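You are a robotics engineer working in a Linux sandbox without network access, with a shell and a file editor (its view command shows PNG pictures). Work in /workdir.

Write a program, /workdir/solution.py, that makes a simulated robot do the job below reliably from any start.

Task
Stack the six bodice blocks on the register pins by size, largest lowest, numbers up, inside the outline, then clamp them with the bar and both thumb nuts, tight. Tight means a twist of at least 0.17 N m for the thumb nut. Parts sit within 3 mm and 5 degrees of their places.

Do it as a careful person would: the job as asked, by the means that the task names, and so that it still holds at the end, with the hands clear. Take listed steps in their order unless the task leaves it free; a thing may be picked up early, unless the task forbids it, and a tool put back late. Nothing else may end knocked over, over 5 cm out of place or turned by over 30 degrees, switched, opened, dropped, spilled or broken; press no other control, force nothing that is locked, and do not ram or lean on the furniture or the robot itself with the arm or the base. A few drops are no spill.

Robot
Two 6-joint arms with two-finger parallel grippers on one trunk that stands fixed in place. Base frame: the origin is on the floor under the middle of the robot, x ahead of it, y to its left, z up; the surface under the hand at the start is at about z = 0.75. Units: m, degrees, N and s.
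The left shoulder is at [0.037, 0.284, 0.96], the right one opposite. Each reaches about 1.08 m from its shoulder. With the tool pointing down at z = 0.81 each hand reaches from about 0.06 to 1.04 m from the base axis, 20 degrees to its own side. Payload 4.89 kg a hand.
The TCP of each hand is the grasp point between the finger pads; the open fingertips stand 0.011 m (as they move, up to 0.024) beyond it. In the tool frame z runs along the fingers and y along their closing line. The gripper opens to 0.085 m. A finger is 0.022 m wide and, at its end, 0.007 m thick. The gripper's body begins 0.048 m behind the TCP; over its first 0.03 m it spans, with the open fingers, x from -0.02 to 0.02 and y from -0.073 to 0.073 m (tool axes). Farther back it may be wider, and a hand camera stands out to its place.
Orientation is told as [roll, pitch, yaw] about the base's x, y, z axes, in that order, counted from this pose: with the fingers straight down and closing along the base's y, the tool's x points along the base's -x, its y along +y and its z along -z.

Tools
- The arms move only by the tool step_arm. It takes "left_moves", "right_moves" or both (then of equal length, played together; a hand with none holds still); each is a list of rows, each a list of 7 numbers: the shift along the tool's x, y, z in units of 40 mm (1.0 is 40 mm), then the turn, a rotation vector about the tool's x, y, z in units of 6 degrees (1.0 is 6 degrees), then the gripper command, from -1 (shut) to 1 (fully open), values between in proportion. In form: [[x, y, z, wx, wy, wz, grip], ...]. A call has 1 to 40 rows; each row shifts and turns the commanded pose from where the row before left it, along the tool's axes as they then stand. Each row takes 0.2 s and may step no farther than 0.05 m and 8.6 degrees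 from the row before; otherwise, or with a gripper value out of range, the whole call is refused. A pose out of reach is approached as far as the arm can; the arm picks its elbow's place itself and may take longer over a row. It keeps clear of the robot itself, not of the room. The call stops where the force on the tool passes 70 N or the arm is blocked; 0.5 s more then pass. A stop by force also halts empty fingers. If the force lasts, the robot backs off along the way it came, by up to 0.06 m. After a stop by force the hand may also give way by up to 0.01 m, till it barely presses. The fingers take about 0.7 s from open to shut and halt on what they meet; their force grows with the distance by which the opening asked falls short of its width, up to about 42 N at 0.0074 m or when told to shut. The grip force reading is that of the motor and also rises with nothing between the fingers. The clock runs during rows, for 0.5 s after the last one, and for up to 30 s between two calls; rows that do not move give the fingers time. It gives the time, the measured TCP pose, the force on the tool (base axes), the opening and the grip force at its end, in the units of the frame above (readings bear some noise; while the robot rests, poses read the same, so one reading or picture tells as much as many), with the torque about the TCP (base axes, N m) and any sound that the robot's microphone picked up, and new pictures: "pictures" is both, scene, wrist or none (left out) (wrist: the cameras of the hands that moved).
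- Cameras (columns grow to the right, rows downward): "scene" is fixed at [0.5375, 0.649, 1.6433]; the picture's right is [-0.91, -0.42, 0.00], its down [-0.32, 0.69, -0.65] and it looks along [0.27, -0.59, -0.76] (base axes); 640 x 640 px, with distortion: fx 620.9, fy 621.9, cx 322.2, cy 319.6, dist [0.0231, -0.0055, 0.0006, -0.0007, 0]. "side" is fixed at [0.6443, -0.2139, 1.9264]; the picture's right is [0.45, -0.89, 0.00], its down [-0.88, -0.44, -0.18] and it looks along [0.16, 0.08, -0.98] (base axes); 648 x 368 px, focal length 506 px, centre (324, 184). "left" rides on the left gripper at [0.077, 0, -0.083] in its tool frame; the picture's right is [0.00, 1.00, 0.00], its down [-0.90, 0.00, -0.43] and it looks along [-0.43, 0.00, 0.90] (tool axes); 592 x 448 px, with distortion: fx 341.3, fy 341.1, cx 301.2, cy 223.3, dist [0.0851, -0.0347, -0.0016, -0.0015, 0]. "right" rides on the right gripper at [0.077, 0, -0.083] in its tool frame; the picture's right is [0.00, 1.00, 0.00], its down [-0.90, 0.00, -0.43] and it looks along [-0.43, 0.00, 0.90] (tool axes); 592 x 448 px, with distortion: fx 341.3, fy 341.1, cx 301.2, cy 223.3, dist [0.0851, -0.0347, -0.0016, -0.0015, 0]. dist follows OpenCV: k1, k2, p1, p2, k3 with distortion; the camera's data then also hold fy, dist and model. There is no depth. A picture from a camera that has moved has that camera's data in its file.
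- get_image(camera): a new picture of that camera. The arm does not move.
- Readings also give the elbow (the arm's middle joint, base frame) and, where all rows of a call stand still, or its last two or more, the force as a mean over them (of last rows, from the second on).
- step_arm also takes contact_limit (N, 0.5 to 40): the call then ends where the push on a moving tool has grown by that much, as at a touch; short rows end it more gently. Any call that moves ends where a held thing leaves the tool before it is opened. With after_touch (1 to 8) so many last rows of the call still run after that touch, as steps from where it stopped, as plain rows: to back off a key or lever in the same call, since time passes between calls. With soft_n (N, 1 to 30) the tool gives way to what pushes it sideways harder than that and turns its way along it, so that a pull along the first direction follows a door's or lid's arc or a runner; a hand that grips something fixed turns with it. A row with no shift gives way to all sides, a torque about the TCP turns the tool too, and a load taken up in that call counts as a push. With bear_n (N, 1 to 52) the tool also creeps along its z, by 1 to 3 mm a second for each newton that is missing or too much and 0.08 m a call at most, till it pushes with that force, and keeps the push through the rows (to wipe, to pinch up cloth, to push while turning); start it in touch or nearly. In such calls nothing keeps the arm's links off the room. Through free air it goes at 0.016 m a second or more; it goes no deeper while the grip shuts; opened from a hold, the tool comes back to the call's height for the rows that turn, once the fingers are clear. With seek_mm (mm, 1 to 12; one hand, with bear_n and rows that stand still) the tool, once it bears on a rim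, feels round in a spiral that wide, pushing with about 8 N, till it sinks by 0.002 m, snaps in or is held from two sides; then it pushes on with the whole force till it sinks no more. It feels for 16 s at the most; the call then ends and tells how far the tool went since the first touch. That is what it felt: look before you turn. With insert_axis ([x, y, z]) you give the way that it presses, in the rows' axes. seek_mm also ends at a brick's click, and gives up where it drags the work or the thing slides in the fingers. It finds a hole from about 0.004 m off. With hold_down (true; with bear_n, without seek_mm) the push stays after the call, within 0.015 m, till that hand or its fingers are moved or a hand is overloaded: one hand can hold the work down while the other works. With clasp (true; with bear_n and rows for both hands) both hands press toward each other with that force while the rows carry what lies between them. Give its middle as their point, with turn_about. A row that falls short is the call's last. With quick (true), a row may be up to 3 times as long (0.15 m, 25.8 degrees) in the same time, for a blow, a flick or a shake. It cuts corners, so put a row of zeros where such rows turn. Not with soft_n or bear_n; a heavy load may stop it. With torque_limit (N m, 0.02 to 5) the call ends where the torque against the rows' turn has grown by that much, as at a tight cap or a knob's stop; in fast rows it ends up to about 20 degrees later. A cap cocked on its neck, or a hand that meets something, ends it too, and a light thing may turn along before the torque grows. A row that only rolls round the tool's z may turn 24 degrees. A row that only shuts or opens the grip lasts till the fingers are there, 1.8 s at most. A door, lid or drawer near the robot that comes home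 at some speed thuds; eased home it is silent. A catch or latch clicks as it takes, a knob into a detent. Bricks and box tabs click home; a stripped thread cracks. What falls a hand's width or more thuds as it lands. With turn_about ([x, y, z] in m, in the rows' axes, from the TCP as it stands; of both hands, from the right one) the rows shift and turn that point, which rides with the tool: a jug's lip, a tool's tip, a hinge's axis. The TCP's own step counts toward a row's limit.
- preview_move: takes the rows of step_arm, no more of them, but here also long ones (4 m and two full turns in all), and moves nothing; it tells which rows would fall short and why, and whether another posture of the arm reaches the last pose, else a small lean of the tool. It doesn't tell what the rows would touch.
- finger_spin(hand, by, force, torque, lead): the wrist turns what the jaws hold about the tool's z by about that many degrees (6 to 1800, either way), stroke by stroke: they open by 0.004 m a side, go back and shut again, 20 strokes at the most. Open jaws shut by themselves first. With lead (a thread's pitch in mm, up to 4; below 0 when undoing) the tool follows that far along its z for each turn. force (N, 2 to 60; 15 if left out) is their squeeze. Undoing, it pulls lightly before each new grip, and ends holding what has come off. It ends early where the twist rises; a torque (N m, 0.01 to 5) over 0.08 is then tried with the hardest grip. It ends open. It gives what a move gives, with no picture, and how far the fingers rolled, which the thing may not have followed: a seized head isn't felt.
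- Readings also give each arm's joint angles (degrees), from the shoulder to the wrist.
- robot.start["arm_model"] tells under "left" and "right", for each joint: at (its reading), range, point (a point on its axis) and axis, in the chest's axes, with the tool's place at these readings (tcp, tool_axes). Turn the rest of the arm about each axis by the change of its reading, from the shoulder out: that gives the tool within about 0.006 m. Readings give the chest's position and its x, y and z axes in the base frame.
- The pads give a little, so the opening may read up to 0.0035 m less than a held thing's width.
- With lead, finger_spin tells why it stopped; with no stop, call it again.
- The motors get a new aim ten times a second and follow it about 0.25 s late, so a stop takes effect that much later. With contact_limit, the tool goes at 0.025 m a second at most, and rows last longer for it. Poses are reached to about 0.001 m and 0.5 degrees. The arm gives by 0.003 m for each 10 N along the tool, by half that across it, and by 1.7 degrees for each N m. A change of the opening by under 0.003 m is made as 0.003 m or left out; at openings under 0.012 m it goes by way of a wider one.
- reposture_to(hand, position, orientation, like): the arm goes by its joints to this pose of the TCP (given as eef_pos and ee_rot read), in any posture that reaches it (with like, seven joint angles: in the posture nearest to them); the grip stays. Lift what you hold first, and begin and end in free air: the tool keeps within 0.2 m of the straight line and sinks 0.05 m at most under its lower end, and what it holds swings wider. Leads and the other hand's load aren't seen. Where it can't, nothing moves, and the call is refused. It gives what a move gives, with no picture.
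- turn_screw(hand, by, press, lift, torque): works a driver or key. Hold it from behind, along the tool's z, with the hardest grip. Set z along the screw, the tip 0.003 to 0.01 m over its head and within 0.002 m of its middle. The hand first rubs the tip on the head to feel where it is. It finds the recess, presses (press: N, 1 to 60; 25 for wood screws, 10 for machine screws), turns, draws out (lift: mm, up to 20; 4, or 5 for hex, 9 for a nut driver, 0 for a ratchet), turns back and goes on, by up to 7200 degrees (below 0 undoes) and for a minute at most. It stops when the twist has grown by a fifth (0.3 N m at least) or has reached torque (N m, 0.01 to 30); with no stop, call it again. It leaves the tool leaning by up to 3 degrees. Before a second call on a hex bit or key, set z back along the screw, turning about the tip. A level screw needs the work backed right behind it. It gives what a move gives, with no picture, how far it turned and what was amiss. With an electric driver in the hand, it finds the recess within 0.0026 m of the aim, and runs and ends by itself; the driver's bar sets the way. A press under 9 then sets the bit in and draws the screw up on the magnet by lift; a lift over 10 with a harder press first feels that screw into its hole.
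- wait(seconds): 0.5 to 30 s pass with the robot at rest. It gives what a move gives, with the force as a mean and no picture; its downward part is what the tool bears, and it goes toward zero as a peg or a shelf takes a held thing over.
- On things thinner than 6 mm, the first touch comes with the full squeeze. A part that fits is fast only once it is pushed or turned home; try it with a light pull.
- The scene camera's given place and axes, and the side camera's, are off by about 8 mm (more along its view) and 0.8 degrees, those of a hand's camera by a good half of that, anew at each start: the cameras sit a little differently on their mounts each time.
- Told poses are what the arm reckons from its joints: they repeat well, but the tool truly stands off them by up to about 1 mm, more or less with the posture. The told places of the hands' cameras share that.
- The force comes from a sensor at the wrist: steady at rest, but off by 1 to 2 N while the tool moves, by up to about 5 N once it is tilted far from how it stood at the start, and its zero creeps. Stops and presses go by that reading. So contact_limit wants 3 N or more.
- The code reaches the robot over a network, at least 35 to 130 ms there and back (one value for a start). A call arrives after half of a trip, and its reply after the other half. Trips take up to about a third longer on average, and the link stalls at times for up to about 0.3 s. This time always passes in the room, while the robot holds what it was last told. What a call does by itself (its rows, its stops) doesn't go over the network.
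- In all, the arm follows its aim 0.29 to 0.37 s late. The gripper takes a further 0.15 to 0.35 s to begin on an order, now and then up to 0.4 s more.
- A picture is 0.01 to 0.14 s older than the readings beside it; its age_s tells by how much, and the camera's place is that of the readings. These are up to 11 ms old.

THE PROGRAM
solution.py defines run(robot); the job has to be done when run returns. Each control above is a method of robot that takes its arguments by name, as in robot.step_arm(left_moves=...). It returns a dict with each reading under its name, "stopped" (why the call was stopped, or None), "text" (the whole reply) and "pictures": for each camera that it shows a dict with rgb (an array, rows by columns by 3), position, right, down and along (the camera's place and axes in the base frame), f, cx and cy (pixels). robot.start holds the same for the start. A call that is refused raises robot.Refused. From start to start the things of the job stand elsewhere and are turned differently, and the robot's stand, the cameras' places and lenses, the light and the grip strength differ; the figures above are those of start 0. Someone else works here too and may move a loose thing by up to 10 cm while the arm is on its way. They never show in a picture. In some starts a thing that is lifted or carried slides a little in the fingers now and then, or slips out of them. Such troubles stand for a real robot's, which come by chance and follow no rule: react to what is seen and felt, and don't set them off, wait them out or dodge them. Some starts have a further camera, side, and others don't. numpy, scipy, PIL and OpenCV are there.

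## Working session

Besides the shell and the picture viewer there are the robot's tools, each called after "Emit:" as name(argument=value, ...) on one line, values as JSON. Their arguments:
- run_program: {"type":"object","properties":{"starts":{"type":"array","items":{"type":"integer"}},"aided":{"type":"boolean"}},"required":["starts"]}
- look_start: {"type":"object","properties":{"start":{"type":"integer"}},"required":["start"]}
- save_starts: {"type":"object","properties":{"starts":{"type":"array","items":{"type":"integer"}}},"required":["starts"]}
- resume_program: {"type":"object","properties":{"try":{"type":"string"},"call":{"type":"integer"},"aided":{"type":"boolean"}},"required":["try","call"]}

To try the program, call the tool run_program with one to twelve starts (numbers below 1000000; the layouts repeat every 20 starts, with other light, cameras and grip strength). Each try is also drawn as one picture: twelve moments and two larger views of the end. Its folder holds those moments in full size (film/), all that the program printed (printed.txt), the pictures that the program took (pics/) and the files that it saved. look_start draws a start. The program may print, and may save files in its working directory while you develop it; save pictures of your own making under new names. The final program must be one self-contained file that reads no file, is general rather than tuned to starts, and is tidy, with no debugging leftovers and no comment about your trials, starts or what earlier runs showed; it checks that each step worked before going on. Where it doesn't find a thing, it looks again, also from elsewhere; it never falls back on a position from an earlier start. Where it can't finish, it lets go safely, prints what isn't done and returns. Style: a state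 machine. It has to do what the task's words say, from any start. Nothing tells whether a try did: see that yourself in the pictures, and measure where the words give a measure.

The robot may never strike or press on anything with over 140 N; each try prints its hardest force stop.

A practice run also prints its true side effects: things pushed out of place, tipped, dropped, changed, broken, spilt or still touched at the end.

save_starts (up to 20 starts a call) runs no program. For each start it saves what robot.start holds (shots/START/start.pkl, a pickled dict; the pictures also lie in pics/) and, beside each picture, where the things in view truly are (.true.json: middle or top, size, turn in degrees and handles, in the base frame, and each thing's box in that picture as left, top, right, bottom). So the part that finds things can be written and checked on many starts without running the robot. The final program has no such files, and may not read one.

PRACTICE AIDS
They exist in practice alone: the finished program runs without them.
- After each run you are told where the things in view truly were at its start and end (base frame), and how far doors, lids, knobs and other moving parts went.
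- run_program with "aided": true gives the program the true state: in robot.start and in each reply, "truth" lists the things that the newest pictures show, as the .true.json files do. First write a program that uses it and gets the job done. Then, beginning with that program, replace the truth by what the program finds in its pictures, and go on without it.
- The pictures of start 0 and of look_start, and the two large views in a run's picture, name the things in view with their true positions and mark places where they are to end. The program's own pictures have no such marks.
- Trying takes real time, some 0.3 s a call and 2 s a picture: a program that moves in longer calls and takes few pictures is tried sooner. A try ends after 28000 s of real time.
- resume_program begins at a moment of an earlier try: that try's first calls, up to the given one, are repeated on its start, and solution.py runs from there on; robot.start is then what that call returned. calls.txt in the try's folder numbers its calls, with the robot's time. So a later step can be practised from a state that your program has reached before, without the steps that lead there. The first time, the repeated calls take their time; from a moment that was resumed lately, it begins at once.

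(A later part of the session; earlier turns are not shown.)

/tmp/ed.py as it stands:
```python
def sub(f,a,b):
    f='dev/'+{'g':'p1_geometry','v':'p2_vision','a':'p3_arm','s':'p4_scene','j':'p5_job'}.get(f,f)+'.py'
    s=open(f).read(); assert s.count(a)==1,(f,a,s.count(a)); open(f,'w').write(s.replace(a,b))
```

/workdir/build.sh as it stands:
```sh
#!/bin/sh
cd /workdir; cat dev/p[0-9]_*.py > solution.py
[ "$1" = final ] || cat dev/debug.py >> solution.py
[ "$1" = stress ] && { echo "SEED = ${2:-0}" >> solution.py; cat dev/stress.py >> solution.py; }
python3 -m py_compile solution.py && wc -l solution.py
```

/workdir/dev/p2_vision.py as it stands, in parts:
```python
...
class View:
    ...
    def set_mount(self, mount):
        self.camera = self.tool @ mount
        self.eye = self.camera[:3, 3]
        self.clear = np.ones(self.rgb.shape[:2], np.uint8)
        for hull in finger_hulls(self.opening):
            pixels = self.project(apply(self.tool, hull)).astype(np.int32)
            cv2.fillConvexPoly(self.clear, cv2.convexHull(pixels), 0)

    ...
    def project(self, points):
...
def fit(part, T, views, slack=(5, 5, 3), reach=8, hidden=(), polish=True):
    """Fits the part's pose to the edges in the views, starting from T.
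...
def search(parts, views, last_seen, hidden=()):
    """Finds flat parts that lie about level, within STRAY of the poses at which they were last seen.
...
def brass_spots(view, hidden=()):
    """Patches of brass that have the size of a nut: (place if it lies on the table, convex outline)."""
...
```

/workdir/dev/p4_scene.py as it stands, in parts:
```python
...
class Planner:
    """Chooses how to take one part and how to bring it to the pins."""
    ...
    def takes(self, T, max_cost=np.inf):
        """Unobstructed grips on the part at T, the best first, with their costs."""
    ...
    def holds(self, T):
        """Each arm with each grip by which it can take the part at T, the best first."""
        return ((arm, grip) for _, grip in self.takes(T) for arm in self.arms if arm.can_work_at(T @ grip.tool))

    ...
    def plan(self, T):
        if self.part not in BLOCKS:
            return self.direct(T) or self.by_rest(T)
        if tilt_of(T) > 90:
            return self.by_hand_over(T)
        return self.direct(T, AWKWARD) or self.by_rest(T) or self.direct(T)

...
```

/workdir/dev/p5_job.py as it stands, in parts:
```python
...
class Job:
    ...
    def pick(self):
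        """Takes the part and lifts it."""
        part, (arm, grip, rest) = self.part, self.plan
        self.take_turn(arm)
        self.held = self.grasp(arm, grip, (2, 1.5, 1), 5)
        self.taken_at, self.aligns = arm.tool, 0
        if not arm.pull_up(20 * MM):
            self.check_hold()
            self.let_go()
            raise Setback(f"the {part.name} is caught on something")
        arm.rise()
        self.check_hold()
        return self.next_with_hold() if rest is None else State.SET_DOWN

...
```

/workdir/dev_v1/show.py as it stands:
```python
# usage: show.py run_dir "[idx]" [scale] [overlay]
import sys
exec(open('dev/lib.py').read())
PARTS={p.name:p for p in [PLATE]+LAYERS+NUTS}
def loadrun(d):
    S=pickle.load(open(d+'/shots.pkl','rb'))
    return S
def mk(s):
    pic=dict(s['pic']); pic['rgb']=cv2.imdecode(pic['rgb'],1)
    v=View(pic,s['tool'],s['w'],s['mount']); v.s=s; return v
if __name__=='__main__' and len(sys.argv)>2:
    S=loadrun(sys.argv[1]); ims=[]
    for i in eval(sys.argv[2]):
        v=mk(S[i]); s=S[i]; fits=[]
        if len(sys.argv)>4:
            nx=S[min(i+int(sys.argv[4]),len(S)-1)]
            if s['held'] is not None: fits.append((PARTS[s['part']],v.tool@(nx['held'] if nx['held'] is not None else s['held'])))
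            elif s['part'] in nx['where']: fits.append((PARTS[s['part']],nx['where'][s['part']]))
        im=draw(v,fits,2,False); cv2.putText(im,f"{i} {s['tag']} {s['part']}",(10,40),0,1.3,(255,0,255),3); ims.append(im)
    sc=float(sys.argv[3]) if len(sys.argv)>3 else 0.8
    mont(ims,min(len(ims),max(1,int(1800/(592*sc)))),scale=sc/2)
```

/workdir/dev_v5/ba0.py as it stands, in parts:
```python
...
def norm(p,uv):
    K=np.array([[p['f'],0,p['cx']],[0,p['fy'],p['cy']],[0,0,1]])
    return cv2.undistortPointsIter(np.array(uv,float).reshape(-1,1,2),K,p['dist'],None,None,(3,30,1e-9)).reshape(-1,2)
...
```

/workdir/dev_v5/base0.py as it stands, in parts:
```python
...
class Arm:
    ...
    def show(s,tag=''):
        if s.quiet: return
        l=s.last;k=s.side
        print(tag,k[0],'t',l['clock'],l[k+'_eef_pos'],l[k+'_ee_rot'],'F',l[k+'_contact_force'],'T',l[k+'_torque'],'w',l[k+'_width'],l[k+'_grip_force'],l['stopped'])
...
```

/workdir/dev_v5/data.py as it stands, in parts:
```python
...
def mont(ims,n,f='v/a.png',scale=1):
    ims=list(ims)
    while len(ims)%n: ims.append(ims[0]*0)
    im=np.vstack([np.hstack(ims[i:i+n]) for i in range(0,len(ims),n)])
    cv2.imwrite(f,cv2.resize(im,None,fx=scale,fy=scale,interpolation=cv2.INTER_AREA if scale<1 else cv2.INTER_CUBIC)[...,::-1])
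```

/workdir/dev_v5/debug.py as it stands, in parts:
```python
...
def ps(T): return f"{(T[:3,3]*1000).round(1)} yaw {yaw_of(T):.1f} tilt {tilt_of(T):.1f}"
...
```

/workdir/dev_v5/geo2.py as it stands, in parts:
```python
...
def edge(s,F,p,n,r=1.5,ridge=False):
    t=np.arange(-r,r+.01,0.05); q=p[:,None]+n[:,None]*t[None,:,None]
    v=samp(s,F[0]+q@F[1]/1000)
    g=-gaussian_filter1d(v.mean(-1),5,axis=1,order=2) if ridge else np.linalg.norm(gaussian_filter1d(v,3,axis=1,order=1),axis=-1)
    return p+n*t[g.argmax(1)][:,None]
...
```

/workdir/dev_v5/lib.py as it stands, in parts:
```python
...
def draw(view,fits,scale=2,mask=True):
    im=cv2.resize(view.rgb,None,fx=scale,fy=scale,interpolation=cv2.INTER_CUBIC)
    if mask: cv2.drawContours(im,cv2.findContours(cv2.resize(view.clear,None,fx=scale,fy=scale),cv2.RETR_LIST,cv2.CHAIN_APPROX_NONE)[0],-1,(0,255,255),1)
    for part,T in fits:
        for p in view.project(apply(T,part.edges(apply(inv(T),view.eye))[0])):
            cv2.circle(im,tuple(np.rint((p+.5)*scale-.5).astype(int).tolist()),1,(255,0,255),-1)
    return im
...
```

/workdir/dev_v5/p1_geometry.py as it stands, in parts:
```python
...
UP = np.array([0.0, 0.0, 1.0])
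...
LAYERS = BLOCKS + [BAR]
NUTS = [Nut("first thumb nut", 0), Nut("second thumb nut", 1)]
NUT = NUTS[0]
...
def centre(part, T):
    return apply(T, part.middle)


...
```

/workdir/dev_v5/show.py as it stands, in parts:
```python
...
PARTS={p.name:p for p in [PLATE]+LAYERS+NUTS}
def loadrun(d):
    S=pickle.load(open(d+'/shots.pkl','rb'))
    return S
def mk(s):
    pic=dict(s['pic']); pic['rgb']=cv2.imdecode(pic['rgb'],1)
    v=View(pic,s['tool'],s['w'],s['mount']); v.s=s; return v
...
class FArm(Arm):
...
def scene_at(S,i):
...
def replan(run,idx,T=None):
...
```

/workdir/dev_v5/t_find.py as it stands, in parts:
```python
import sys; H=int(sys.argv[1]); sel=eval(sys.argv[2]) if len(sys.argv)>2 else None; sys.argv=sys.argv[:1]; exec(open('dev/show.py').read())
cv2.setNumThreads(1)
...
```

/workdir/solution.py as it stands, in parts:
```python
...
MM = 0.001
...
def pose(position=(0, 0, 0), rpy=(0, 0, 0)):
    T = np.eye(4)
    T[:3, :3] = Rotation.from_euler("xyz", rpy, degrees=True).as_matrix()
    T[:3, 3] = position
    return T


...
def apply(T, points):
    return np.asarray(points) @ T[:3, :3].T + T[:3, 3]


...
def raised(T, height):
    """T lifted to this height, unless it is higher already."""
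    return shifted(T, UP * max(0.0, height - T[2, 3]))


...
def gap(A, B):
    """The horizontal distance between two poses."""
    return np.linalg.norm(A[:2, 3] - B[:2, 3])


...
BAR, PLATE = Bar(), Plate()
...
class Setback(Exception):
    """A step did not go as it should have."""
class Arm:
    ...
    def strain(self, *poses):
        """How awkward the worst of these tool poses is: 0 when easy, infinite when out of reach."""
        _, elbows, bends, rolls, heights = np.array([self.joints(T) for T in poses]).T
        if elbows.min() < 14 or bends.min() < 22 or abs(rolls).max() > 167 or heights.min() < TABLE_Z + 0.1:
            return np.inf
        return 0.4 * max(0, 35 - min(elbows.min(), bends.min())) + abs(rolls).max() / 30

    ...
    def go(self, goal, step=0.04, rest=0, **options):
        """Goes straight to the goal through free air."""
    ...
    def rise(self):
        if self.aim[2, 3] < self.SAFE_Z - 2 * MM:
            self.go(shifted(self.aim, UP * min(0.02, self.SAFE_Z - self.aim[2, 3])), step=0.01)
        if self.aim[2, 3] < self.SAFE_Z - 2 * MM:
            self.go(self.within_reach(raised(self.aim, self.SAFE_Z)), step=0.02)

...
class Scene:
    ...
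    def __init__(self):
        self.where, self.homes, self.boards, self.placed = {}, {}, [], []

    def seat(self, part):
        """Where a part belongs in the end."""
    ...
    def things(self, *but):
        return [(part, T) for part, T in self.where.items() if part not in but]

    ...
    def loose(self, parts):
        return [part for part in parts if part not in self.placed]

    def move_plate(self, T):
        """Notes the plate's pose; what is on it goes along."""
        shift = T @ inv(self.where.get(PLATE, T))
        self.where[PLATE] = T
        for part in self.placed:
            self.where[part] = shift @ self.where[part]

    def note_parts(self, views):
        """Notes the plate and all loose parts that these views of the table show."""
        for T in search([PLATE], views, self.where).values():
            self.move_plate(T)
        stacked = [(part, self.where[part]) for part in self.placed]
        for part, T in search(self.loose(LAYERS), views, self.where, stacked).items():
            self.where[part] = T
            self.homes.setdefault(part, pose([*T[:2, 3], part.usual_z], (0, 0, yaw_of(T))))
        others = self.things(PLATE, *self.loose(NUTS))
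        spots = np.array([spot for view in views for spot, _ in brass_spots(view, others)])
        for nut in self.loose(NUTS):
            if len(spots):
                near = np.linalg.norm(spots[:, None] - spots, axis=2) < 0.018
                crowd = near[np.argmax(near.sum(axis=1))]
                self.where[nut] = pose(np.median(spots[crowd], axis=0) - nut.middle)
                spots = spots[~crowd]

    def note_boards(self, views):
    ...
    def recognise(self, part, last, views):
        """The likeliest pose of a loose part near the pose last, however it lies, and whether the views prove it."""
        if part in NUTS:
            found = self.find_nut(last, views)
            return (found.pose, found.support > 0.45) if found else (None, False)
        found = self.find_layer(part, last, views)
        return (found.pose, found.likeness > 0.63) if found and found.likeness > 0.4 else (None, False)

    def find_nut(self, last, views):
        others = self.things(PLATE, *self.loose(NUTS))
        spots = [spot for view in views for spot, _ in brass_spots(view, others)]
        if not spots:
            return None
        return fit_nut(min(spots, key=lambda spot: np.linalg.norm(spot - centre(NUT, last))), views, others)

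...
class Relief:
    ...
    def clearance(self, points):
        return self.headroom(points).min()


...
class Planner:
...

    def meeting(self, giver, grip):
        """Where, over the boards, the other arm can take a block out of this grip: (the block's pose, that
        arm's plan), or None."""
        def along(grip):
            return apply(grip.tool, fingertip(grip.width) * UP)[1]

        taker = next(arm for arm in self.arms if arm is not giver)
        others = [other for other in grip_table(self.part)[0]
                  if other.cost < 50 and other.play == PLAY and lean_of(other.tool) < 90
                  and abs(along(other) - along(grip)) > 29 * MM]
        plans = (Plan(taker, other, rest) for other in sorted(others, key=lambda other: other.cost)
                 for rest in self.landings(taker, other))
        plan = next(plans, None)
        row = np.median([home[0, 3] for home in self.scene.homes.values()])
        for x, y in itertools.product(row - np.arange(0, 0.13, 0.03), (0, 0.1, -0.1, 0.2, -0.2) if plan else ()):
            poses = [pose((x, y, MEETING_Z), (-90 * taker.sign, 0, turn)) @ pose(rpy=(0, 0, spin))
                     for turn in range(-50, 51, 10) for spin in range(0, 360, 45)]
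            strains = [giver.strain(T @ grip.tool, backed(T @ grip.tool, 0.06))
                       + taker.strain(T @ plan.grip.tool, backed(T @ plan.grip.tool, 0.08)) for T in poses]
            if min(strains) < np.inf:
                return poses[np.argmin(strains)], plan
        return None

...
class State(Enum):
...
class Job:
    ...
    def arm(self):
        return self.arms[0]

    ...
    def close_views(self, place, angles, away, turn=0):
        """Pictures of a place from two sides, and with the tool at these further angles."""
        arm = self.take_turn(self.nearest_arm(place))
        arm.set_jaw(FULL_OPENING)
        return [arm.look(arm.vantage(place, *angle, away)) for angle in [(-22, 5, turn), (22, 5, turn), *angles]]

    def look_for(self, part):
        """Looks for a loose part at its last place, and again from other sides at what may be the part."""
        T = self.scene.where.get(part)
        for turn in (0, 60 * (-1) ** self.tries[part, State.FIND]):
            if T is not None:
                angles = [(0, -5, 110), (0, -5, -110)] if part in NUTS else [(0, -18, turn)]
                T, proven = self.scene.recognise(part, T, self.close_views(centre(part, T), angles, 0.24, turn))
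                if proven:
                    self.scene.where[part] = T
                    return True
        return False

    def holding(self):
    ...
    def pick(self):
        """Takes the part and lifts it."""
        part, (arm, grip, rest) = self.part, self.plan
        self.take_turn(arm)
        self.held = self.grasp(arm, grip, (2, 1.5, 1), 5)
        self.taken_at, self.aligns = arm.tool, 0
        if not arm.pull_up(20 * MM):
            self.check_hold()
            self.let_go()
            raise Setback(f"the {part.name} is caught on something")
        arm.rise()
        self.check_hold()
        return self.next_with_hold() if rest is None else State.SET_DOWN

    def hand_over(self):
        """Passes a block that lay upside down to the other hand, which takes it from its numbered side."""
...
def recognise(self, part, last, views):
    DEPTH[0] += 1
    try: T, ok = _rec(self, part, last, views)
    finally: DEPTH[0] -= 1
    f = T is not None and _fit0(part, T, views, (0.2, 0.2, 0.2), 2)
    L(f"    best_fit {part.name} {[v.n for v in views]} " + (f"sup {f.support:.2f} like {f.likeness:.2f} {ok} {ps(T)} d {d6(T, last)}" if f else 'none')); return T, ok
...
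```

View /workdir/v/a.png

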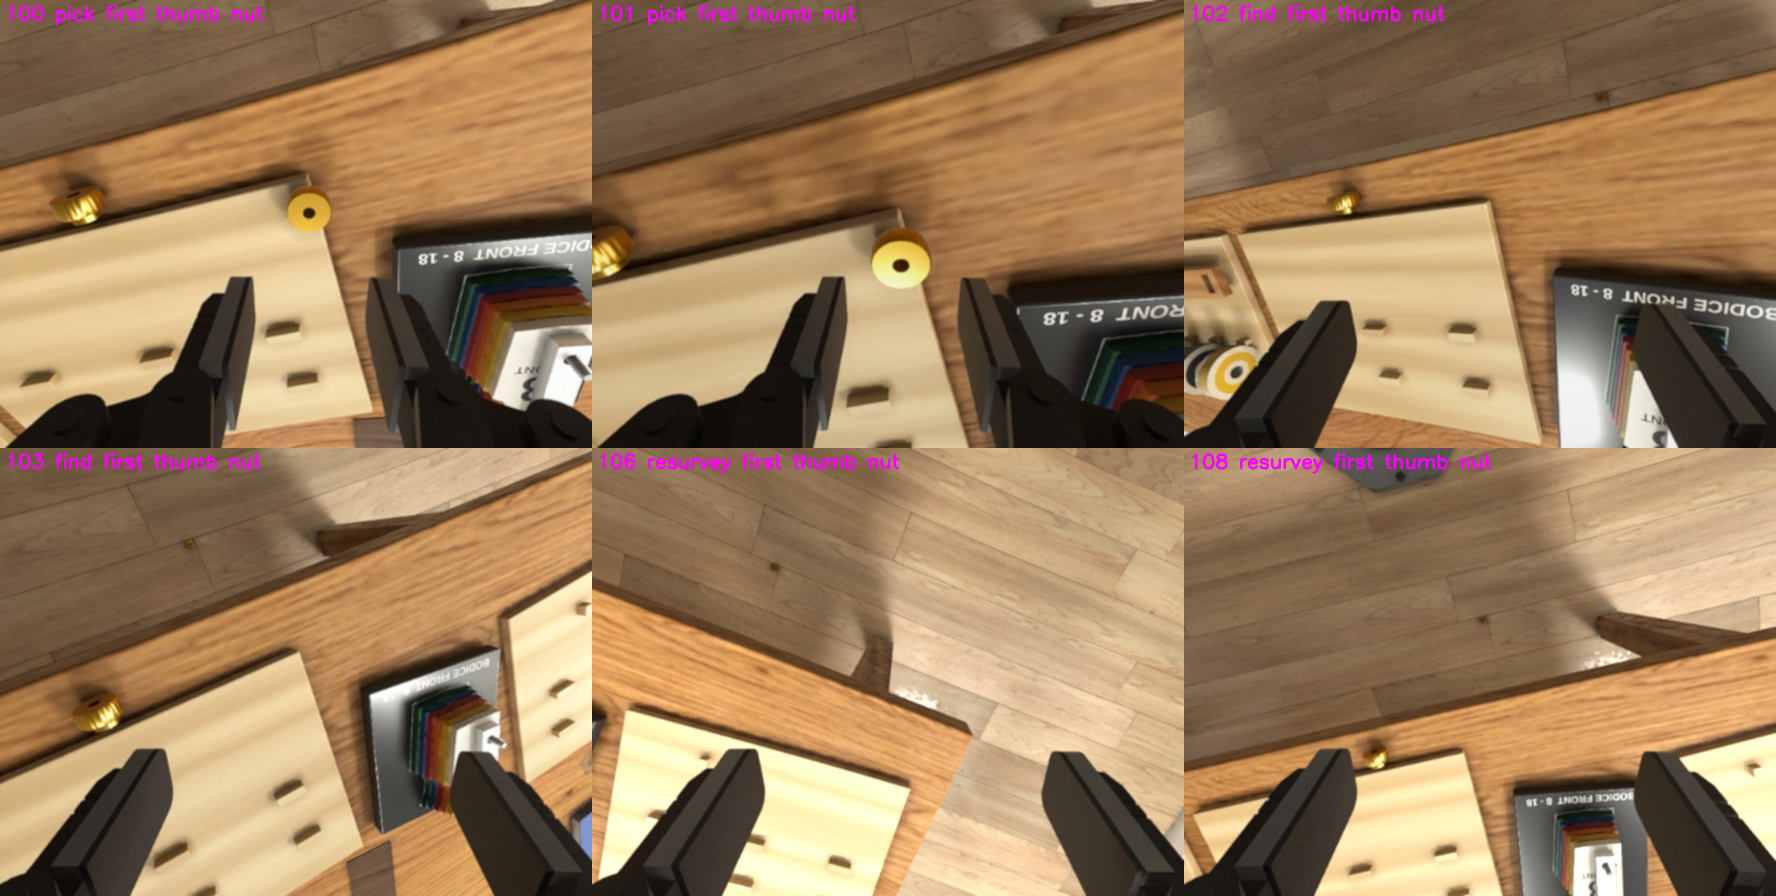

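```bash
cd /workdir && python3 - <<'EOF'
import glob,re,numpy as np
for d in sorted(glob.glob('runs/0[23][0-9]_*')):
    try: Ls=open(d+'/log.txt').read().split('\n')
    except: continue
    for n,l in enumerate(Ls):
        m=re.match(r'  DROP (\w+) thumb nut .* at \[([^\]]*)\]',l)
        if m:
            at=np.array(m[2].split(),float)
            nx=next((x for x in Ls[n:] if re.match(r'    (fit|fit_nut|best_fit) .*thumb nut \[',x) and 'none' not in x),'')
            mm=re.search(r'\] .*?\[([^\]]*)\] yaw \S+ tilt (\S+)',nx)
            if mm:
                p=np.array(mm[1].split(),float); print(d[5:],'drop',at,'found',p,'tilt',mm[2],'dist %.0f'%np.linalg.norm((p-at)[:2]))
print('natural slips')
for d in sorted(glob.glob('runs/0[123][0-9]_*')):
    try: Ls=open(d+'/log.txt').read().split('\n')
    except: continue
    st=''
    for n,l in enumerate(Ls):
        if re.match(r'[A-Z_]+ ',l): st=l
        if '!!' in l and ('not in the fingers' in l or 'left the tool' in l) and not any('DROP' in x for x in Ls[max(0,n-3):n]):
            print(d[5:],st,'|',Ls[n-1][4:150])
EOF
```

```text
027_start200 drop [803.  32. 886.] found [844.6  47.7 766.3] tilt 179.5 dist 44
027_start205 drop [730. 181. 884.] found [724.9 156.3 765.2] tilt 42.5 dist 25
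027_start205 drop [727. 136. 884.] found [677.9  93.  773.6] tilt 7.3 dist 65
028_start207 drop [631.  50. 885.] found [552.3 143.2 750.4] tilt 179.6 dist 122
028_start207 drop [687. -22. 883.] found [ 641.4 -112.6  773.8] tilt 3.6 dist 101
028_start215 drop [836. 260. 882.] found [795.3 160.3 766.9] tilt 49.9 dist 108
028_start215 drop [774.  94. 888.] found [764.8  -8.8 774.1] tilt 3.5 dist 103
036_start308 drop [752.  26. 886.] found [719.6  31.6 780. ] tilt 1.9 dist 33
036_start308 drop [808.  29. 886.] found [789.    1.3 750.3] tilt 178.3 dist 34
036_start310 drop [811.  77. 883.] found [766.2   1.  759.3] tilt 178.0 dist 88
036_start310 drop [863.  73. 886.] found [846.6  55.8 761.7] tilt 87.4 dist 24
036_start313 drop [739. 258. 886.] found [731.5 277.4 755.7] tilt 151.4 dist 21
036_start313 drop [764. 122. 885.] found [737.9 145.8 769.3] tilt 164.2 dist 35
natural slips
016_start101 PICK block 16 #58 t145 | #67 l t160 to [837.   49.3 885. ] el 39 err [-0.4 -0.3  0.5 -0.2 -0.3  0.2] F [0.1, 0.3, -0.7] w 0.0437  stopped in row 5 (left hand): the held th
016_start114 PICK block 14 #82 t212 | #91 l t229 to [804.9 354.5 885. ] el 73 err [ 0.1  0.2 -3.4 -0.2  0.2  0. ] F [0.6, 0.7, 0.6] w 0.0  stopped in row 5 (left hand): the held thing 
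016_start119 PICK second thumb nut #280 t789 | #289 l t806 to [621.8 -57.8 885. ] el 74 err [-0.5 -0.   0.   0.1 -0.  -0.3] F [0.2, -0.6, -0.3] w 0.0  stopped in row 4 (left hand): the held thi
019_start101 SET_DOWN second thumb nut #312 t835 | #315 l t838 to [814.7   5.3 885. ] el 79 err [ 0.5 -1.3  0.1  0.2  0.4  0.2] F [0.7, -1.5, -2.1] w 0.0 g 31.4  row 5 (left hand): the held thing l
019_start106 PICK block 8 #176 t391 | #185 r t408 to [ 830.7 -137.8  885. ] el 58 err [-0.2 -0.4  0.2 -0.1 -0.1  0.1] F [0.1, 0.0, -0.3] w 0.034 g 0.1  row 4 (right hand): the held thi
019_start106 PICK first thumb nut #268 t579 | #277 l t602 to [701.3  15.8 885. ] el 86 err [ -0.    0.3 -69.9   0.2  -0.1  -0. ] F [0.0, -0.4, -1.4] w 0.0 g 17.7  row 2 (left hand): the held t
019_start114 PICK first thumb nut #243 t580 | #252 l t600 to [670.7  42.4 885. ] el 86 err [ 0.4 -0.2 -0.9  0.1  0.1  0.2] F [0.1, 0.5, -0.1] w 0.0 g 33.8  row 4 (left hand): the held thing le
019_start117 SET_DOWN second thumb nut #401 t1058 | #404 l t1063 to [677.6   5.6 885. ] el 73 err [ 2.7 14.3 -0.7  0.3 -0.1 -4.9] F [0.1, 0.6, 0.0] w 0.0 g 29.1  row 9 (left hand): the held thing le
022_start114 ALIGN block 18 #42 t123 | #43 l t123 to [910.4 121.7 885. ] el 16 err [-104.   317.3    0.5    0.1   -0.5  177.8] F [0.1, 0.6, 0.1] w 0.0168 g 2.7  row 1 (left hand): the h
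022_start114 ALIGN second thumb nut #390 t1082 | #391 l t1084 to [899.9 112.3 885. ] el 22 err [-30.7  -6.4  -0.7   0.2  -0.3  -1.1] F [-0.6, 0.9, 1.3] w 0.0 g 33.5  row 8 (left hand): the held t
025_start146 ALIGN block 12 #134 t290 | #135 r t292 to [842.7  22.  885. ] el 18 err [ 0.7 -0.4 -0.8 -0.  -0.2 -0.1] F [-0.5, -0.3, -0.2] w 0.0395 g 0.1  row 9 (right hand): the held thi
025_start151 PICK block 10 #154 t343 | #163 l t360 to [712.1 579.7 824.9] el 92 err [0.5 0.  0.3 0.2 0.1 0.2] F [-0.4, 0.4, 0.3] w 0.0355 g 1.7  row 3 (left hand): the held thing left t
027_start200 PICK first thumb nut #587 t1326 | #597 r t1351 to [806.2 -93.2 885. ] el 56 err [ 0.1  0.1  0.   0.1  0.2 -0.2] F [-1.4, -0.3, -0.3] w 0.0 g 35.8  row 3 (right hand): the held thin
027_start214 PICK block 16 #94 t233 | #104 l t251 to [900.7 111.7 885. ] el 31 err [ -0.2  -0.7 -48.6   0.3  -0.2  -0.1] F [0.3, 0.0, -0.1] w 0.0416 g 2.0  row 1 (left hand): the held 
031_start201 PICK block 12 #484 t1263 | #495 l t1287 to [ 829.8 -132.8  885. ] el 15 err [  0.    0.1 -53.4   0.5  -0.1   0.3] F [-1.0, 0.7, 0.3] w 0.0229 g 1.4  row 1 (left hand): the h
031_start201 ALIGN block 12 #515 t1332 | #516 l t1334 to [848.5 119.2 885. ] el 46 err [-0.9 -2.9 -0.6 -0.5 -0.3 -0. ] F [-0.7, 1.2, -0.1] w 0.0341 g 1.7  row 8 (left hand): the held thin
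031_start201 HAND_OVER block 8 #639 t1606 | #641 l t1610 to [ 771.1 -181.7 1013.7] el 46 err [ 72.7 197.6 -88.1  -5.6 133.8  80.2] F [-0.9, 1.0, 0.1] w 0.0112 g 2.2  row 11 (left hand): the 
031_start203 PICK block 18 #33 t100 | #43 l t119 to [730.4 367.6 885. ] el 89 err [-0.3 -0.6  0.1  0.1 -0.1 -0.3] F [0.1, 0.0, -0.2] w 0.0372 g 1.9  row 4 (left hand): the held thing l
031_start206 PICK block 18 #62 t162 | #70 l t181 to [924.1 225.8 807.1] el 22 err [-0.3  0.1 -3.7  0.  -0.4  0.2] F [-0.3, 0.4, -0.6] w 0.0481 g 1.3 12 row 6 (left hand): the held thin
031_start206 ALIGN block 14 #296 t698 | #297 l t699 to [846.1  22.1 885. ] el 30 err [-0.3  0.1 -0.7 -0.4  0.2  0. ] F [0.1, -0.3, 0.1] w 0.012 g 1.6  row 4 (left hand): the held thing l
031_start206 PICK block 10 #422 t954 | #432 l t972 to [911.6 425.2 885. ] el 43 err [-0.2  0.1 -0.1 -0.2  0.2  0.1] F [0.0, -0.2, 0.0] w 0.0308 g 1.7  row 3 (left hand): the held thing 
035_start217 PICK block 12 #41 t726 | #50 r t743 to [ 683.2 -135.5  824.6] el 89 err [-0.4  0.2  0.5 -0.1  0.   0.1] F [-0.6, -0.4, -0.9] w 0.04 g 0.1  row 3 (right hand): the held thi
036_start308 PICK block 14 #155 t356 | #165 l t374 to [803.6 241.2 885. ] el 69 err [-0.2 -0.2  0.  -0.2 -0.1 -0.1] F [0.4, -0.4, 0.1] w 0.0365 g 1.4  row 4 (left hand): the held thing 
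036_start310 PICK block 14 #175 t406 | #184 l t432 to [919.5 212.2 823.6] el 31 err [ 0.4 -0.1 -0.2 -0.  -0.1  0.4] F [-1.2, -0.7, -0.5] w 0.0 g 25.0  row 3 (left hand): the held thing 
036_start310 PICK block 12 #260 t592 | #269 l t618 to [751.8  94.4 827.7] el 72 err [-0.3  0.1  0.6 -0.  -0.2 -0.3] F [0.0, -0.1, -0.1] w 0.0367 g 1.1  row 3 (left hand): the held thing
036_start310 PICK block 12 #276 t630 | #284 l t645 to [746.4  94.1 808. ] el 73 err [ 0.4  0.  -6.6 -0.1  0.2  0.1] F [0.1, -0.8, -0.3] w 0.0194 g 2.0 12 row 5 (left hand): the held thi
037_start401 PICK first thumb nut #231 t507 | #239 l t527 to [707.8  94.8 805.5] el 84 err [-0.5 -0.3  0.8 -0.  -0.  -0.2] F [-0.7, 0.3, -1.5] w 0.0236 g 23.0 12 
037_start405 PICK block 14 #90 t215 | #98 l t230 to [758.5 382.5 803.6] el 87 err [ 0.2  0.5 -3.7 -0.  -0.   0.1] F [0.3, 0.3, -0.3] w 0.0317 g 1.8 12 row 6 (left hand): the held thing
037_start405 PICK block 8 #192 t416 | #200 l t443 to [730.    6.6 805.7] el 67 err [ 0.1  0.3 -1.9 -0.1 -0.2 -0.1] F [-0.3, 0.4, -0.4] w 0.0314 g 1.1 12 row 7 (left hand): the held thi
```

```bash
cd /workdir && cat > dev/t_spots.py <<'EOF'
import sys; sys.argv=sys.argv[:1]; exec(open('dev/show.py').read())
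import re
for run in sorted(glob.glob('runs/02[2578]*')+glob.glob('runs/03[167]*')):
    S=loadrun(run); i=next(k for k,s in enumerate(S) if s['tag']=='find'); mounts={}
    for s in S:
        if s['tag']!='survey': mounts.setdefault(s['side'],s['mount'])
    V=[]
    for k in list(range(6))+list(range(13,19)):
        v=mk(S[k]); v.set_mount(mounts.get(S[k]['side'],S[k]['mount'])); V.append(v)
    others=[(PARTS[n],T) for n,T in S[i]['where'].items() if PARTS[n] in LAYERS]
    spots=np.array([p for v in V for p,_ in brass_spots(v,others)]); out=[]
    while len(spots):
        near=np.linalg.norm(spots[:,None]-spots,axis=2)<0.018; c=near[np.argmax(near.sum(1))]; out.append(int(c.sum())); spots=spots[~c]
    print(run[5:].replace('start',''),out,end='; ',flush=True)
print()
L=[(float(m[1]),float(m[2])) for r in glob.glob('runs/037*') for m in re.finditer(r'thumb nut \[[\d, ]*\] sup (\S+) like (\S+)',open(r+'/log.txt').read())]
print(sorted(L))
EOF
python3 dev/t_spots.py; cat dev/t_find.py | head -40
```

```text
022_101 [6, 5, 1]; 022_114 [5, 3, 1]; 022_116 [5, 4, 1, 1]; 022_118 [4, 4]; 022_120 [6, 5]; 022_122 [4, 3]; 022_124 [6, 5, 1]; 022_125 [3, 3, 1]; 022_127 [3, 2]; 022_128 [5, 4, 1]; 022_129 [6, 4]; 022_130 [5, 5, 1, 1]; 025_124 [6, 5, 1]; 025_130 [6, 5, 1, 1]; 025_141 [6, 5, 1]; 025_143 [3, 3]; 025_146 [4, 4, 1]; 025_151 [4, 3, 1, 1]; 025_152 [4, 3]; 025_153 [3, 2]; 025_154 [5, 4]; 025_155 [5, 5, 1, 1]; 025_157 [4, 3, 1]; 025_159 [4, 3]; 027_200 [6, 5]; 027_202 [4, 3]; 027_205 [3, 3, 1, 1]; 027_214 [5, 3, 1]; 028_207 [3, 2]; 028_209 [6, 3]; 028_215 [5, 4, 1]; 028_218 [4, 4]; 031_201 [6, 4, 1]; 031_203 [3, 3]; 031_206 [5, 4, 1]; 031_217 [4, 3]; 036_304 [5, 5]; 036_308 [6, 4, 1]; 036_310 [6, 5, 1, 1]; 036_311 [5, 4, 1]; 036_312 [4, 3]; 036_313 [4, 2]; 037_400 [6, 5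, 1]; 037_401 [5, 3, 1]; 037_402 [4, 3]; 037_403 [3, 3]; 037_404 [6, 4]; 037_405 [3, 3, 1, 1]; 037_406 [5, 4, 1]; 037_407 [3, 2, 1]; 037_408 [6, 4, 1]; 037_409 [6, 3, 1]; 037_410 [6, 6, 1]; 037_411 [5, 4, 1]; 
[(0.23, 0.23), (0.28, 0.27), (0.36, 0.24), (0.39, 0.23), (0.47, 0.26), (0.53, 0.5), (0.64, 0.64), (0.65, 0.63), (0.66, 0.66), (0.7, 0.69), (0.72, 0.74), (0.73, 0.71), (0.73, 0.72), (0.73, 0.73), (0.73, 0.74), (0.74, 0.75), (0.74, 0.75), (0.75, 0.75), (0.76, 0.75), (0.76, 0.76), (0.76, 0.77), (0.76, 0.78), (0.77, 0.78), (0.78, 0.79), (0.79, 0.79), (0.79, 0.8), (0.79, 0.8), (0.79, 0.81), (0.8, 0.81), (0.8, 0.81), (0.81, 0.81), (0.82, 0.82)]
import sys; H=int(sys.argv[1]); sel=eval(sys.argv[2]) if len(sys.argv)>2 else None; sys.argv=sys.argv[:1]; exec(open('dev/show.py').read())
cv2.setNumThreads(1)
C=pickle.load(open('dev/cases.pkl','rb')); ST=pickle.load(open('/tmp/stats.pkl','rb')); res={}
for n,c in enumerate(C):
    if (sel is None and n%2!=H) or (sel is not None and n not in sel): continue
    s=c['shots'][0]; V=[mk(x) for x in c['shots']]; part=PARTS[s['part']]
    sc=Scene(); sc.where={PARTS[k]:T for k,T in s['where'].items()}; sc.placed=[PARTS[k] for k in s['placed']]
    t=time.time(); f=sc.find_layer(part,sc.where[part],V); t=time.time()-t
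    T0=ST[n][0]['T']; ref=fit(part,T0,V,(0.01,0.01,0.01),2)
    if f: d=np.linalg.norm(centre(part,f.pose)-centre(part,T0))*1000; a=np.degrees(np.arccos(min(1,abs(f.pose[:3,2]@T0[:3,2]))))
    res[n]=dict(T=f and f.pose,like=f.likeness if f else 0,ref=ref.likeness,d=d if f else 999,a=a if f else 0,t=t,sure=f and f.sure, score=f and f.score)
    if sel: print(n,f and ps(f.pose),'like %.2f ref %.2f d %.0f a %.0f'%tuple(res[n][k] for k in ('like','ref','d','a')),f and 'h %.2f w %.2f'%(f.holes,f.worst))
if sel is None: pickle.dump(res,open(f'/tmp/find{H}.pkl','wb'))
```

```bash
cd /workdir && cat > /tmp/t3.py <<'EOF'
import sys; sys.argv=sys.argv[:1]; exec(open('dev/show.py').read())
sc,P,p,V=replan('runs/037_start401',[102,103,104,105])
T=sc.where[NUTS[0]]; print('middle',centre(NUT,T),'axis',T[:3,2], 'board',[ps(b) for b in sc.boards])
print('takes',len(list(P.takes(T))),'holds',len(list(P.holds(T))))
for m in (0,1,2):
    P=Planner(sc,NUTS[0],[FArm('left'),FArm('right')],[],m); print(m,len(list(P.holds(T))),P.plan(T) is not None)
ims=[]
for v in V:
    c=v.project(centre(NUT,T)[None])[0]; im=draw(v,[(NUT,T)],4,False); x,y=(c*4).astype(int); im=np.pad(im,((200,200),(200,200),(0,0))); ims.append(np.ascontiguousarray(im[max(y,0):max(y,0)+400,max(x,0):max(x,0)+400]))
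mont([i for i in ims if i.shape[:2]==(400,400)],4,scale=1)
EOF
python3 /tmp/t3.py
```

```text
037_start401 102 first thumb nut True [672.3 -25.1 761.7] yaw 4.9 tilt 92.4 score 0.54 1.8s
     drag 1.3s ('left', array([671., -58., 794.]), array([  0.,   0., -10.]), array([ 8., 44.,  0.]))
middle [ 0.67700919 -0.02517546  0.7619338 ] axis [-0.99882736  0.02489383 -0.04152349] board ['[839.9 430.2 758.9] yaw -85.5 tilt 0.0', '[798.3 -41.8 758.8] yaw -90.0 tilt 0.0']
takes 0 holds 0
0 0 False
1 0 False
2 0 False
```

View /workdir/v/a.png

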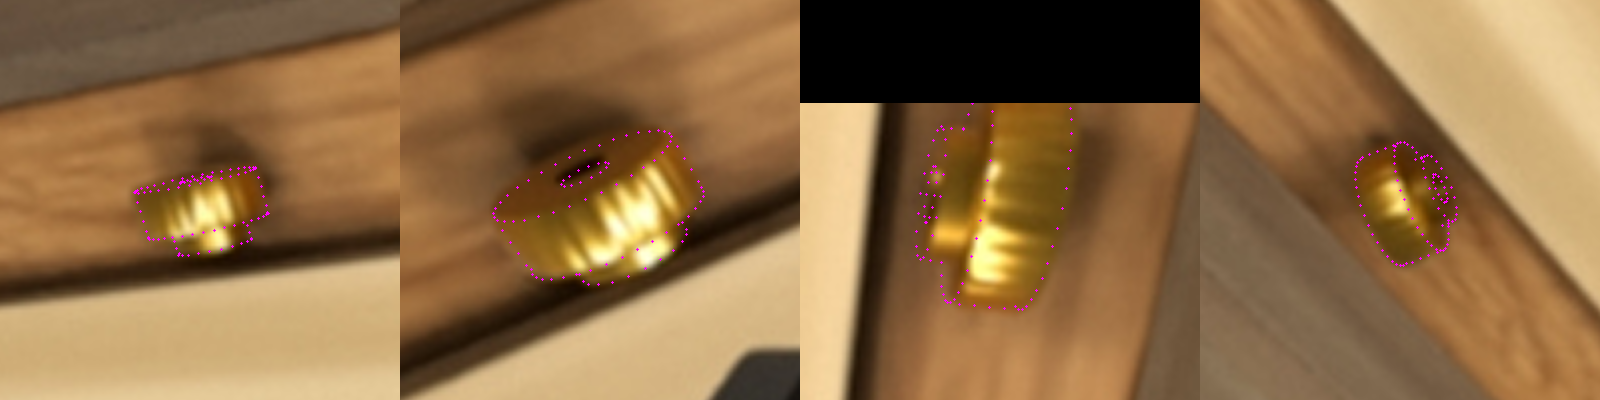

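```bash
cd /workdir && cat > /tmp/e4.py <<'EOF'
exec(open('/tmp/ed.py').read())
sub('s','''        self.where, self.homes, self.boards, self.placed = {}, {}, [], []
''','''        self.where, self.homes, self.boards, self.placed = {}, {}, [], []
        self.false_nuts = []    # places at which a close look has shown no nut
''')
sub('s','''    def move_plate(self, T):
''','''    def move_part(self, part, T):
        """Notes a loose part's pose. The nuts are alike: if one turns up where the other was, they trade places."""
        for other, place in self.things(part, *self.placed):
            if part in NUTS and other in NUTS and np.linalg.norm(centre(NUT, place) - centre(NUT, T)) < 0.018:
                self.where[other] = self.where[part]
        self.where[part] = T

    def move_plate(self, T):
''')
sub('s','''        others = self.things(PLATE, *self.loose(NUTS))
        spots = np.array([spot for view in views for spot, _ in brass_spots(view, others)])
        for nut in self.loose(NUTS):
            if len(spots):
                near = np.linalg.norm(spots[:, None] - spots, axis=2) < 0.018
                crowd = near[np.argmax(near.sum(axis=1))]
                self.where[nut] = pose(np.median(spots[crowd], axis=0) - nut.middle)
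                spots = spots[~crowd]
''','''        self.note_nuts(views)

    def note_nuts(self, views):
        """Takes the patches of brass on which most views agree for the loose nuts; those that have misled, last."""
        others = self.things(PLATE, *self.loose(NUTS))
        spots = np.array([spot for view in views for spot, _ in brass_spots(view, others)])
        for nut in self.loose(NUTS):
            if len(spots):
                near = np.linalg.norm(spots[:, None] - spots, axis=2) < 0.018
                misled = sum(np.linalg.norm(spots - place, axis=1) < 0.025 for place in self.false_nuts)
                crowd = near[np.argmax(near.sum(axis=1) - 3 * misled)]
                self.where[nut] = pose(np.median(spots[crowd], axis=0) - nut.middle)
                spots = spots[~crowd]
''')
sub('s','''            found = self.find_nut(last, views)
            return (found.pose, found.support > 0.45) if found else (None, False)
''','''            found = self.find_nut(last, views)
            proven = bool(found) and found.support > 0.45 and found.likeness > 0.35
            self.false_nuts += [centre(NUT, last)] * (not proven)
            return found and found.pose, proven
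''')
sub('j','''        """Looks for a loose part at its last place, and again from other sides at what may be the part."""
        T = self.scene.where.get(part)
        for turn in (0, 60 * (-1) ** self.tries[part, State.FIND]):
            if T is not None:
                angles = [(0, -5, 110), (0, -5, -110)] if part in NUTS else [(0, -18, turn)]
                T, proven = self.scene.recognise(part, T, self.close_views(centre(part, T), angles, 0.24, turn))
                if proven:
                    self.scene.where[part] = T
                    return True
        return False
''','''        """Looks for a loose part at its last place. If that shows it unclearly or off to one side, looks at it
        again from other sides."""
        T, proven = self.scene.where.get(part), False
        for turn in (0, 60 * (-1) ** self.tries[part, State.FIND]):
            if T is None:
                break
            last, angles = T, [(0, -5, 110), (0, -5, -110)] if part in NUTS else [(0, -18, turn)]
            T, proven = self.scene.recognise(part, last, self.close_views(centre(part, last), angles, 0.24, turn))
            if proven:
                self.scene.move_part(part, T)
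                if gap(T, last) < 0.06:
                    break
        return proven
''')
sub('s','''    def meeting(self, giver, grip):
''','''    def way_up(self, arm, grip):
        """Where to lift the part to. A nut rolls if it falls, so it is taken away from the table's edge as well,
        as far as nothing is in the way."""
        top, hand = raised(arm.aim, arm.SAFE_Z), apply(arm.aim, grip.room)
        inward = np.clip(self.scene.where[PLATE][0, 3] - top[0, 3], 0, 0.08)
        for goal in (shifted(top, (x, 0, 0)) for x in (inward, inward / 2) if self.part in NUTS):
            way = np.linspace(np.zeros(3), (goal - arm.aim)[:3, 3], 20)[:, None]
            if arm.strain(goal) < np.inf and self.relief.clearance(hand + way) > 12 * MM:
                return goal
        return None

    def meeting(self, giver, grip):
''')
sub('j','''            raise Setback(f"the {part.name} is caught on something")
        arm.rise()
''','''            raise Setback(f"the {part.name} is caught on something")
        top = self.planner.way_up(arm, grip)
        if top is not None:
            arm.go(top, step=0.02)
        arm.rise()
''')
EOF
python3 /tmp/e4.py; ./build.sh final; sed -n '/    def way_up/,/return None/p' solution.py
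```

```text
1865 solution.py
    def way_up(self, arm, grip):
        """Where to lift the part to. A nut rolls if it falls, so it is taken away from the table's edge as well,
        as far as nothing is in the way."""
        top, hand = raised(arm.aim, arm.SAFE_Z), apply(arm.aim, grip.room)
        inward = np.clip(self.scene.where[PLATE][0, 3] - top[0, 3], 0, 0.08)
        for goal in (shifted(top, (x, 0, 0)) for x in (inward, inward / 2) if self.part in NUTS):
            way = np.linspace(np.zeros(3), (goal - arm.aim)[:3, 3], 20)[:, None]
            if arm.strain(goal) < np.inf and self.relief.clearance(hand + way) > 12 * MM:
                return goal
        return None
```

```bash
cd /workdir && cat > /tmp/e5.py <<'EOF'
exec(open('/tmp/ed.py').read())
sub('s','''            proven = bool(found) and found.support > 0.45 and found.likeness > 0.35
            self.false_nuts += [centre(NUT, last)] * (not proven)
            return found and found.pose, proven
''','''            return (found.pose, found.support > 0.45 and found.likeness > 0.35) if found else (None, False)
''')
sub('j','''                if gap(T, last) < 0.06:
                    break
        return proven
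''','''                if gap(T, last) < 0.06:
                    break
            elif part in NUTS:
                self.scene.false_nuts.append(centre(part, last))
        return proven
''')
sub('s','''        """Where to lift the part to. A nut rolls if it falls, so it is taken away from the table's edge as well,
        as far as nothing is in the way."""
        top, hand''','''        """A tool pose up and away from the table's edge, with nothing in the way to it, or None."""
        top, hand''')
sub('s','''        for goal in (shifted(top, (x, 0, 0)) for x in (inward, inward / 2) if self.part in NUTS):
''','''        for goal in (shifted(top, (x, 0, 0)) for x in (inward, inward / 2)):
''')
sub('j','''        """Takes the part and lifts it."""''','''        """Takes the part and lifts it: a nut, which could roll off the table, away from the edge."""''')
sub('j','''        top = self.planner.way_up(arm, grip)
''','''        top = self.planner.way_up(arm, grip) if part in NUTS else None
''')
EOF
python3 /tmp/e5.py; ./build.sh final; cat > /tmp/t4.py <<'EOF'
import sys; sys.argv=sys.argv[:1]; exec(open('dev/show.py').read())
for run in sorted(glob.glob('runs/037*')+glob.glob('runs/036*')+glob.glob('runs/02[78]*')):
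    S=loadrun(run); out=[]
    for i in range(4,len(S)-2):
        s=S[i]
        if s['tag']=='pick' and S[i-1]['tag']=='find' and 'nut' in s['part']:
            part=PARTS[s['part']]; sc=scene_at(S,i) if not out else sc
            sc.where={PARTS[n]:T for n,T in s['where'].items()}; sc.placed=[PARTS[n] for n in s['placed']]
            T=sc.where[part]; f=fit(NUT,T,[mk(S[k]) for k in range(i-4,i)],(0.3,0.3,0.3),2,sc.things(PLATE,*sc.loose(NUTS)))
            P=Planner(sc,part,[FArm('left'),FArm('right')],[],2); p=P.plan(T)
            if not p: out.append('noplan'); continue
            p.arm.aim=shifted(T@p.grip.tool,0.02*UP); g=P.way_up(p.arm,p.grip)
            out.append(f"{f.support:.2f}/{f.likeness:.2f} "+('-' if g is None else f'{(g-p.arm.aim)[0,3]*1000:.0f}'))
    print(run[5:],out,flush=True)
EOF
python3 /tmp/t4.py
```

```text
1864 solution.py
027_start200 ['0.79/0.80 80', 'noplan', '0.69/0.68 -', '0.68/0.67 -', '0.72/0.70 -', '0.72/0.72 -', '0.70/0.69 -', '0.70/0.70 -', '0.69/0.68 22', '0.70/0.69 -', '0.72/0.71 21']
027_start202 []
027_start205 ['0.70/0.72 80', '0.72/0.70 12', '0.68/0.69 80', '0.72/0.71 62']
027_start214 []
028_start207 ['0.77/0.78 80', 'noplan', '0.74/0.72 0', '0.75/0.75 80', '0.84/0.84 47']
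028_start209 []
028_start215 ['0.79/0.79 80', 'noplan', '0.78/0.78 0', '0.79/0.79 52', '0.80/0.80 27', '0.81/0.79 29']
028_start218 []
036_start304 []
036_start308 ['0.83/0.84 80', '0.76/0.77 51', '0.82/0.84 80', '0.84/0.85 40', '0.71/0.73 0', '0.77/0.76 14']
036_start310 ['0.78/0.79 80', '0.77/0.78 55', '0.76/0.76 3', '0.79/0.80 80', '0.56/0.53 0']
036_start311 []
036_start312 []
036_start313 ['0.76/0.76 80', '0.76/0.77 1', '0.72/0.71 0', '0.81/0.82 80', '0.70/0.70 0', '0.73/0.72 0']
037_start400 ['0.79/0.81 80', '0.78/0.79 80']
037_start401 ['0.74/0.75 80', '0.72/0.70 80', '0.48/0.27 0']
037_start402 ['0.76/0.76 80', '0.72/0.72 80']
037_start403 ['0.77/0.78 80', '0.72/0.71 80']
037_start404 ['0.79/0.80 80', '0.78/0.79 80']
037_start405 ['0.65/0.64 80', '0.70/0.70 80', '0.67/0.66 80']
037_start406 ['0.76/0.74 80', '0.73/0.74 -']
037_start407 ['0.79/0.79 80', '0.64/0.62 80']
037_start408 ['0.73/0.74 80', '0.73/0.75 80']
037_start409 ['0.79/0.80 80', '0.72/0.74 80']
037_start410 ['0.77/0.78 80', '0.80/0.81 80', '0.81/0.81 80']
037_start411 ['0.75/0.77 80', '0.79/0.80 80']
```

```bash
cd /workdir && awk 'length>120{print FILENAME": "FNR": "length}' dev/p*.py; rm -rf dev_v5; cp -r dev dev_v5; ./build.sh
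```

```text
1956 solution.py
```

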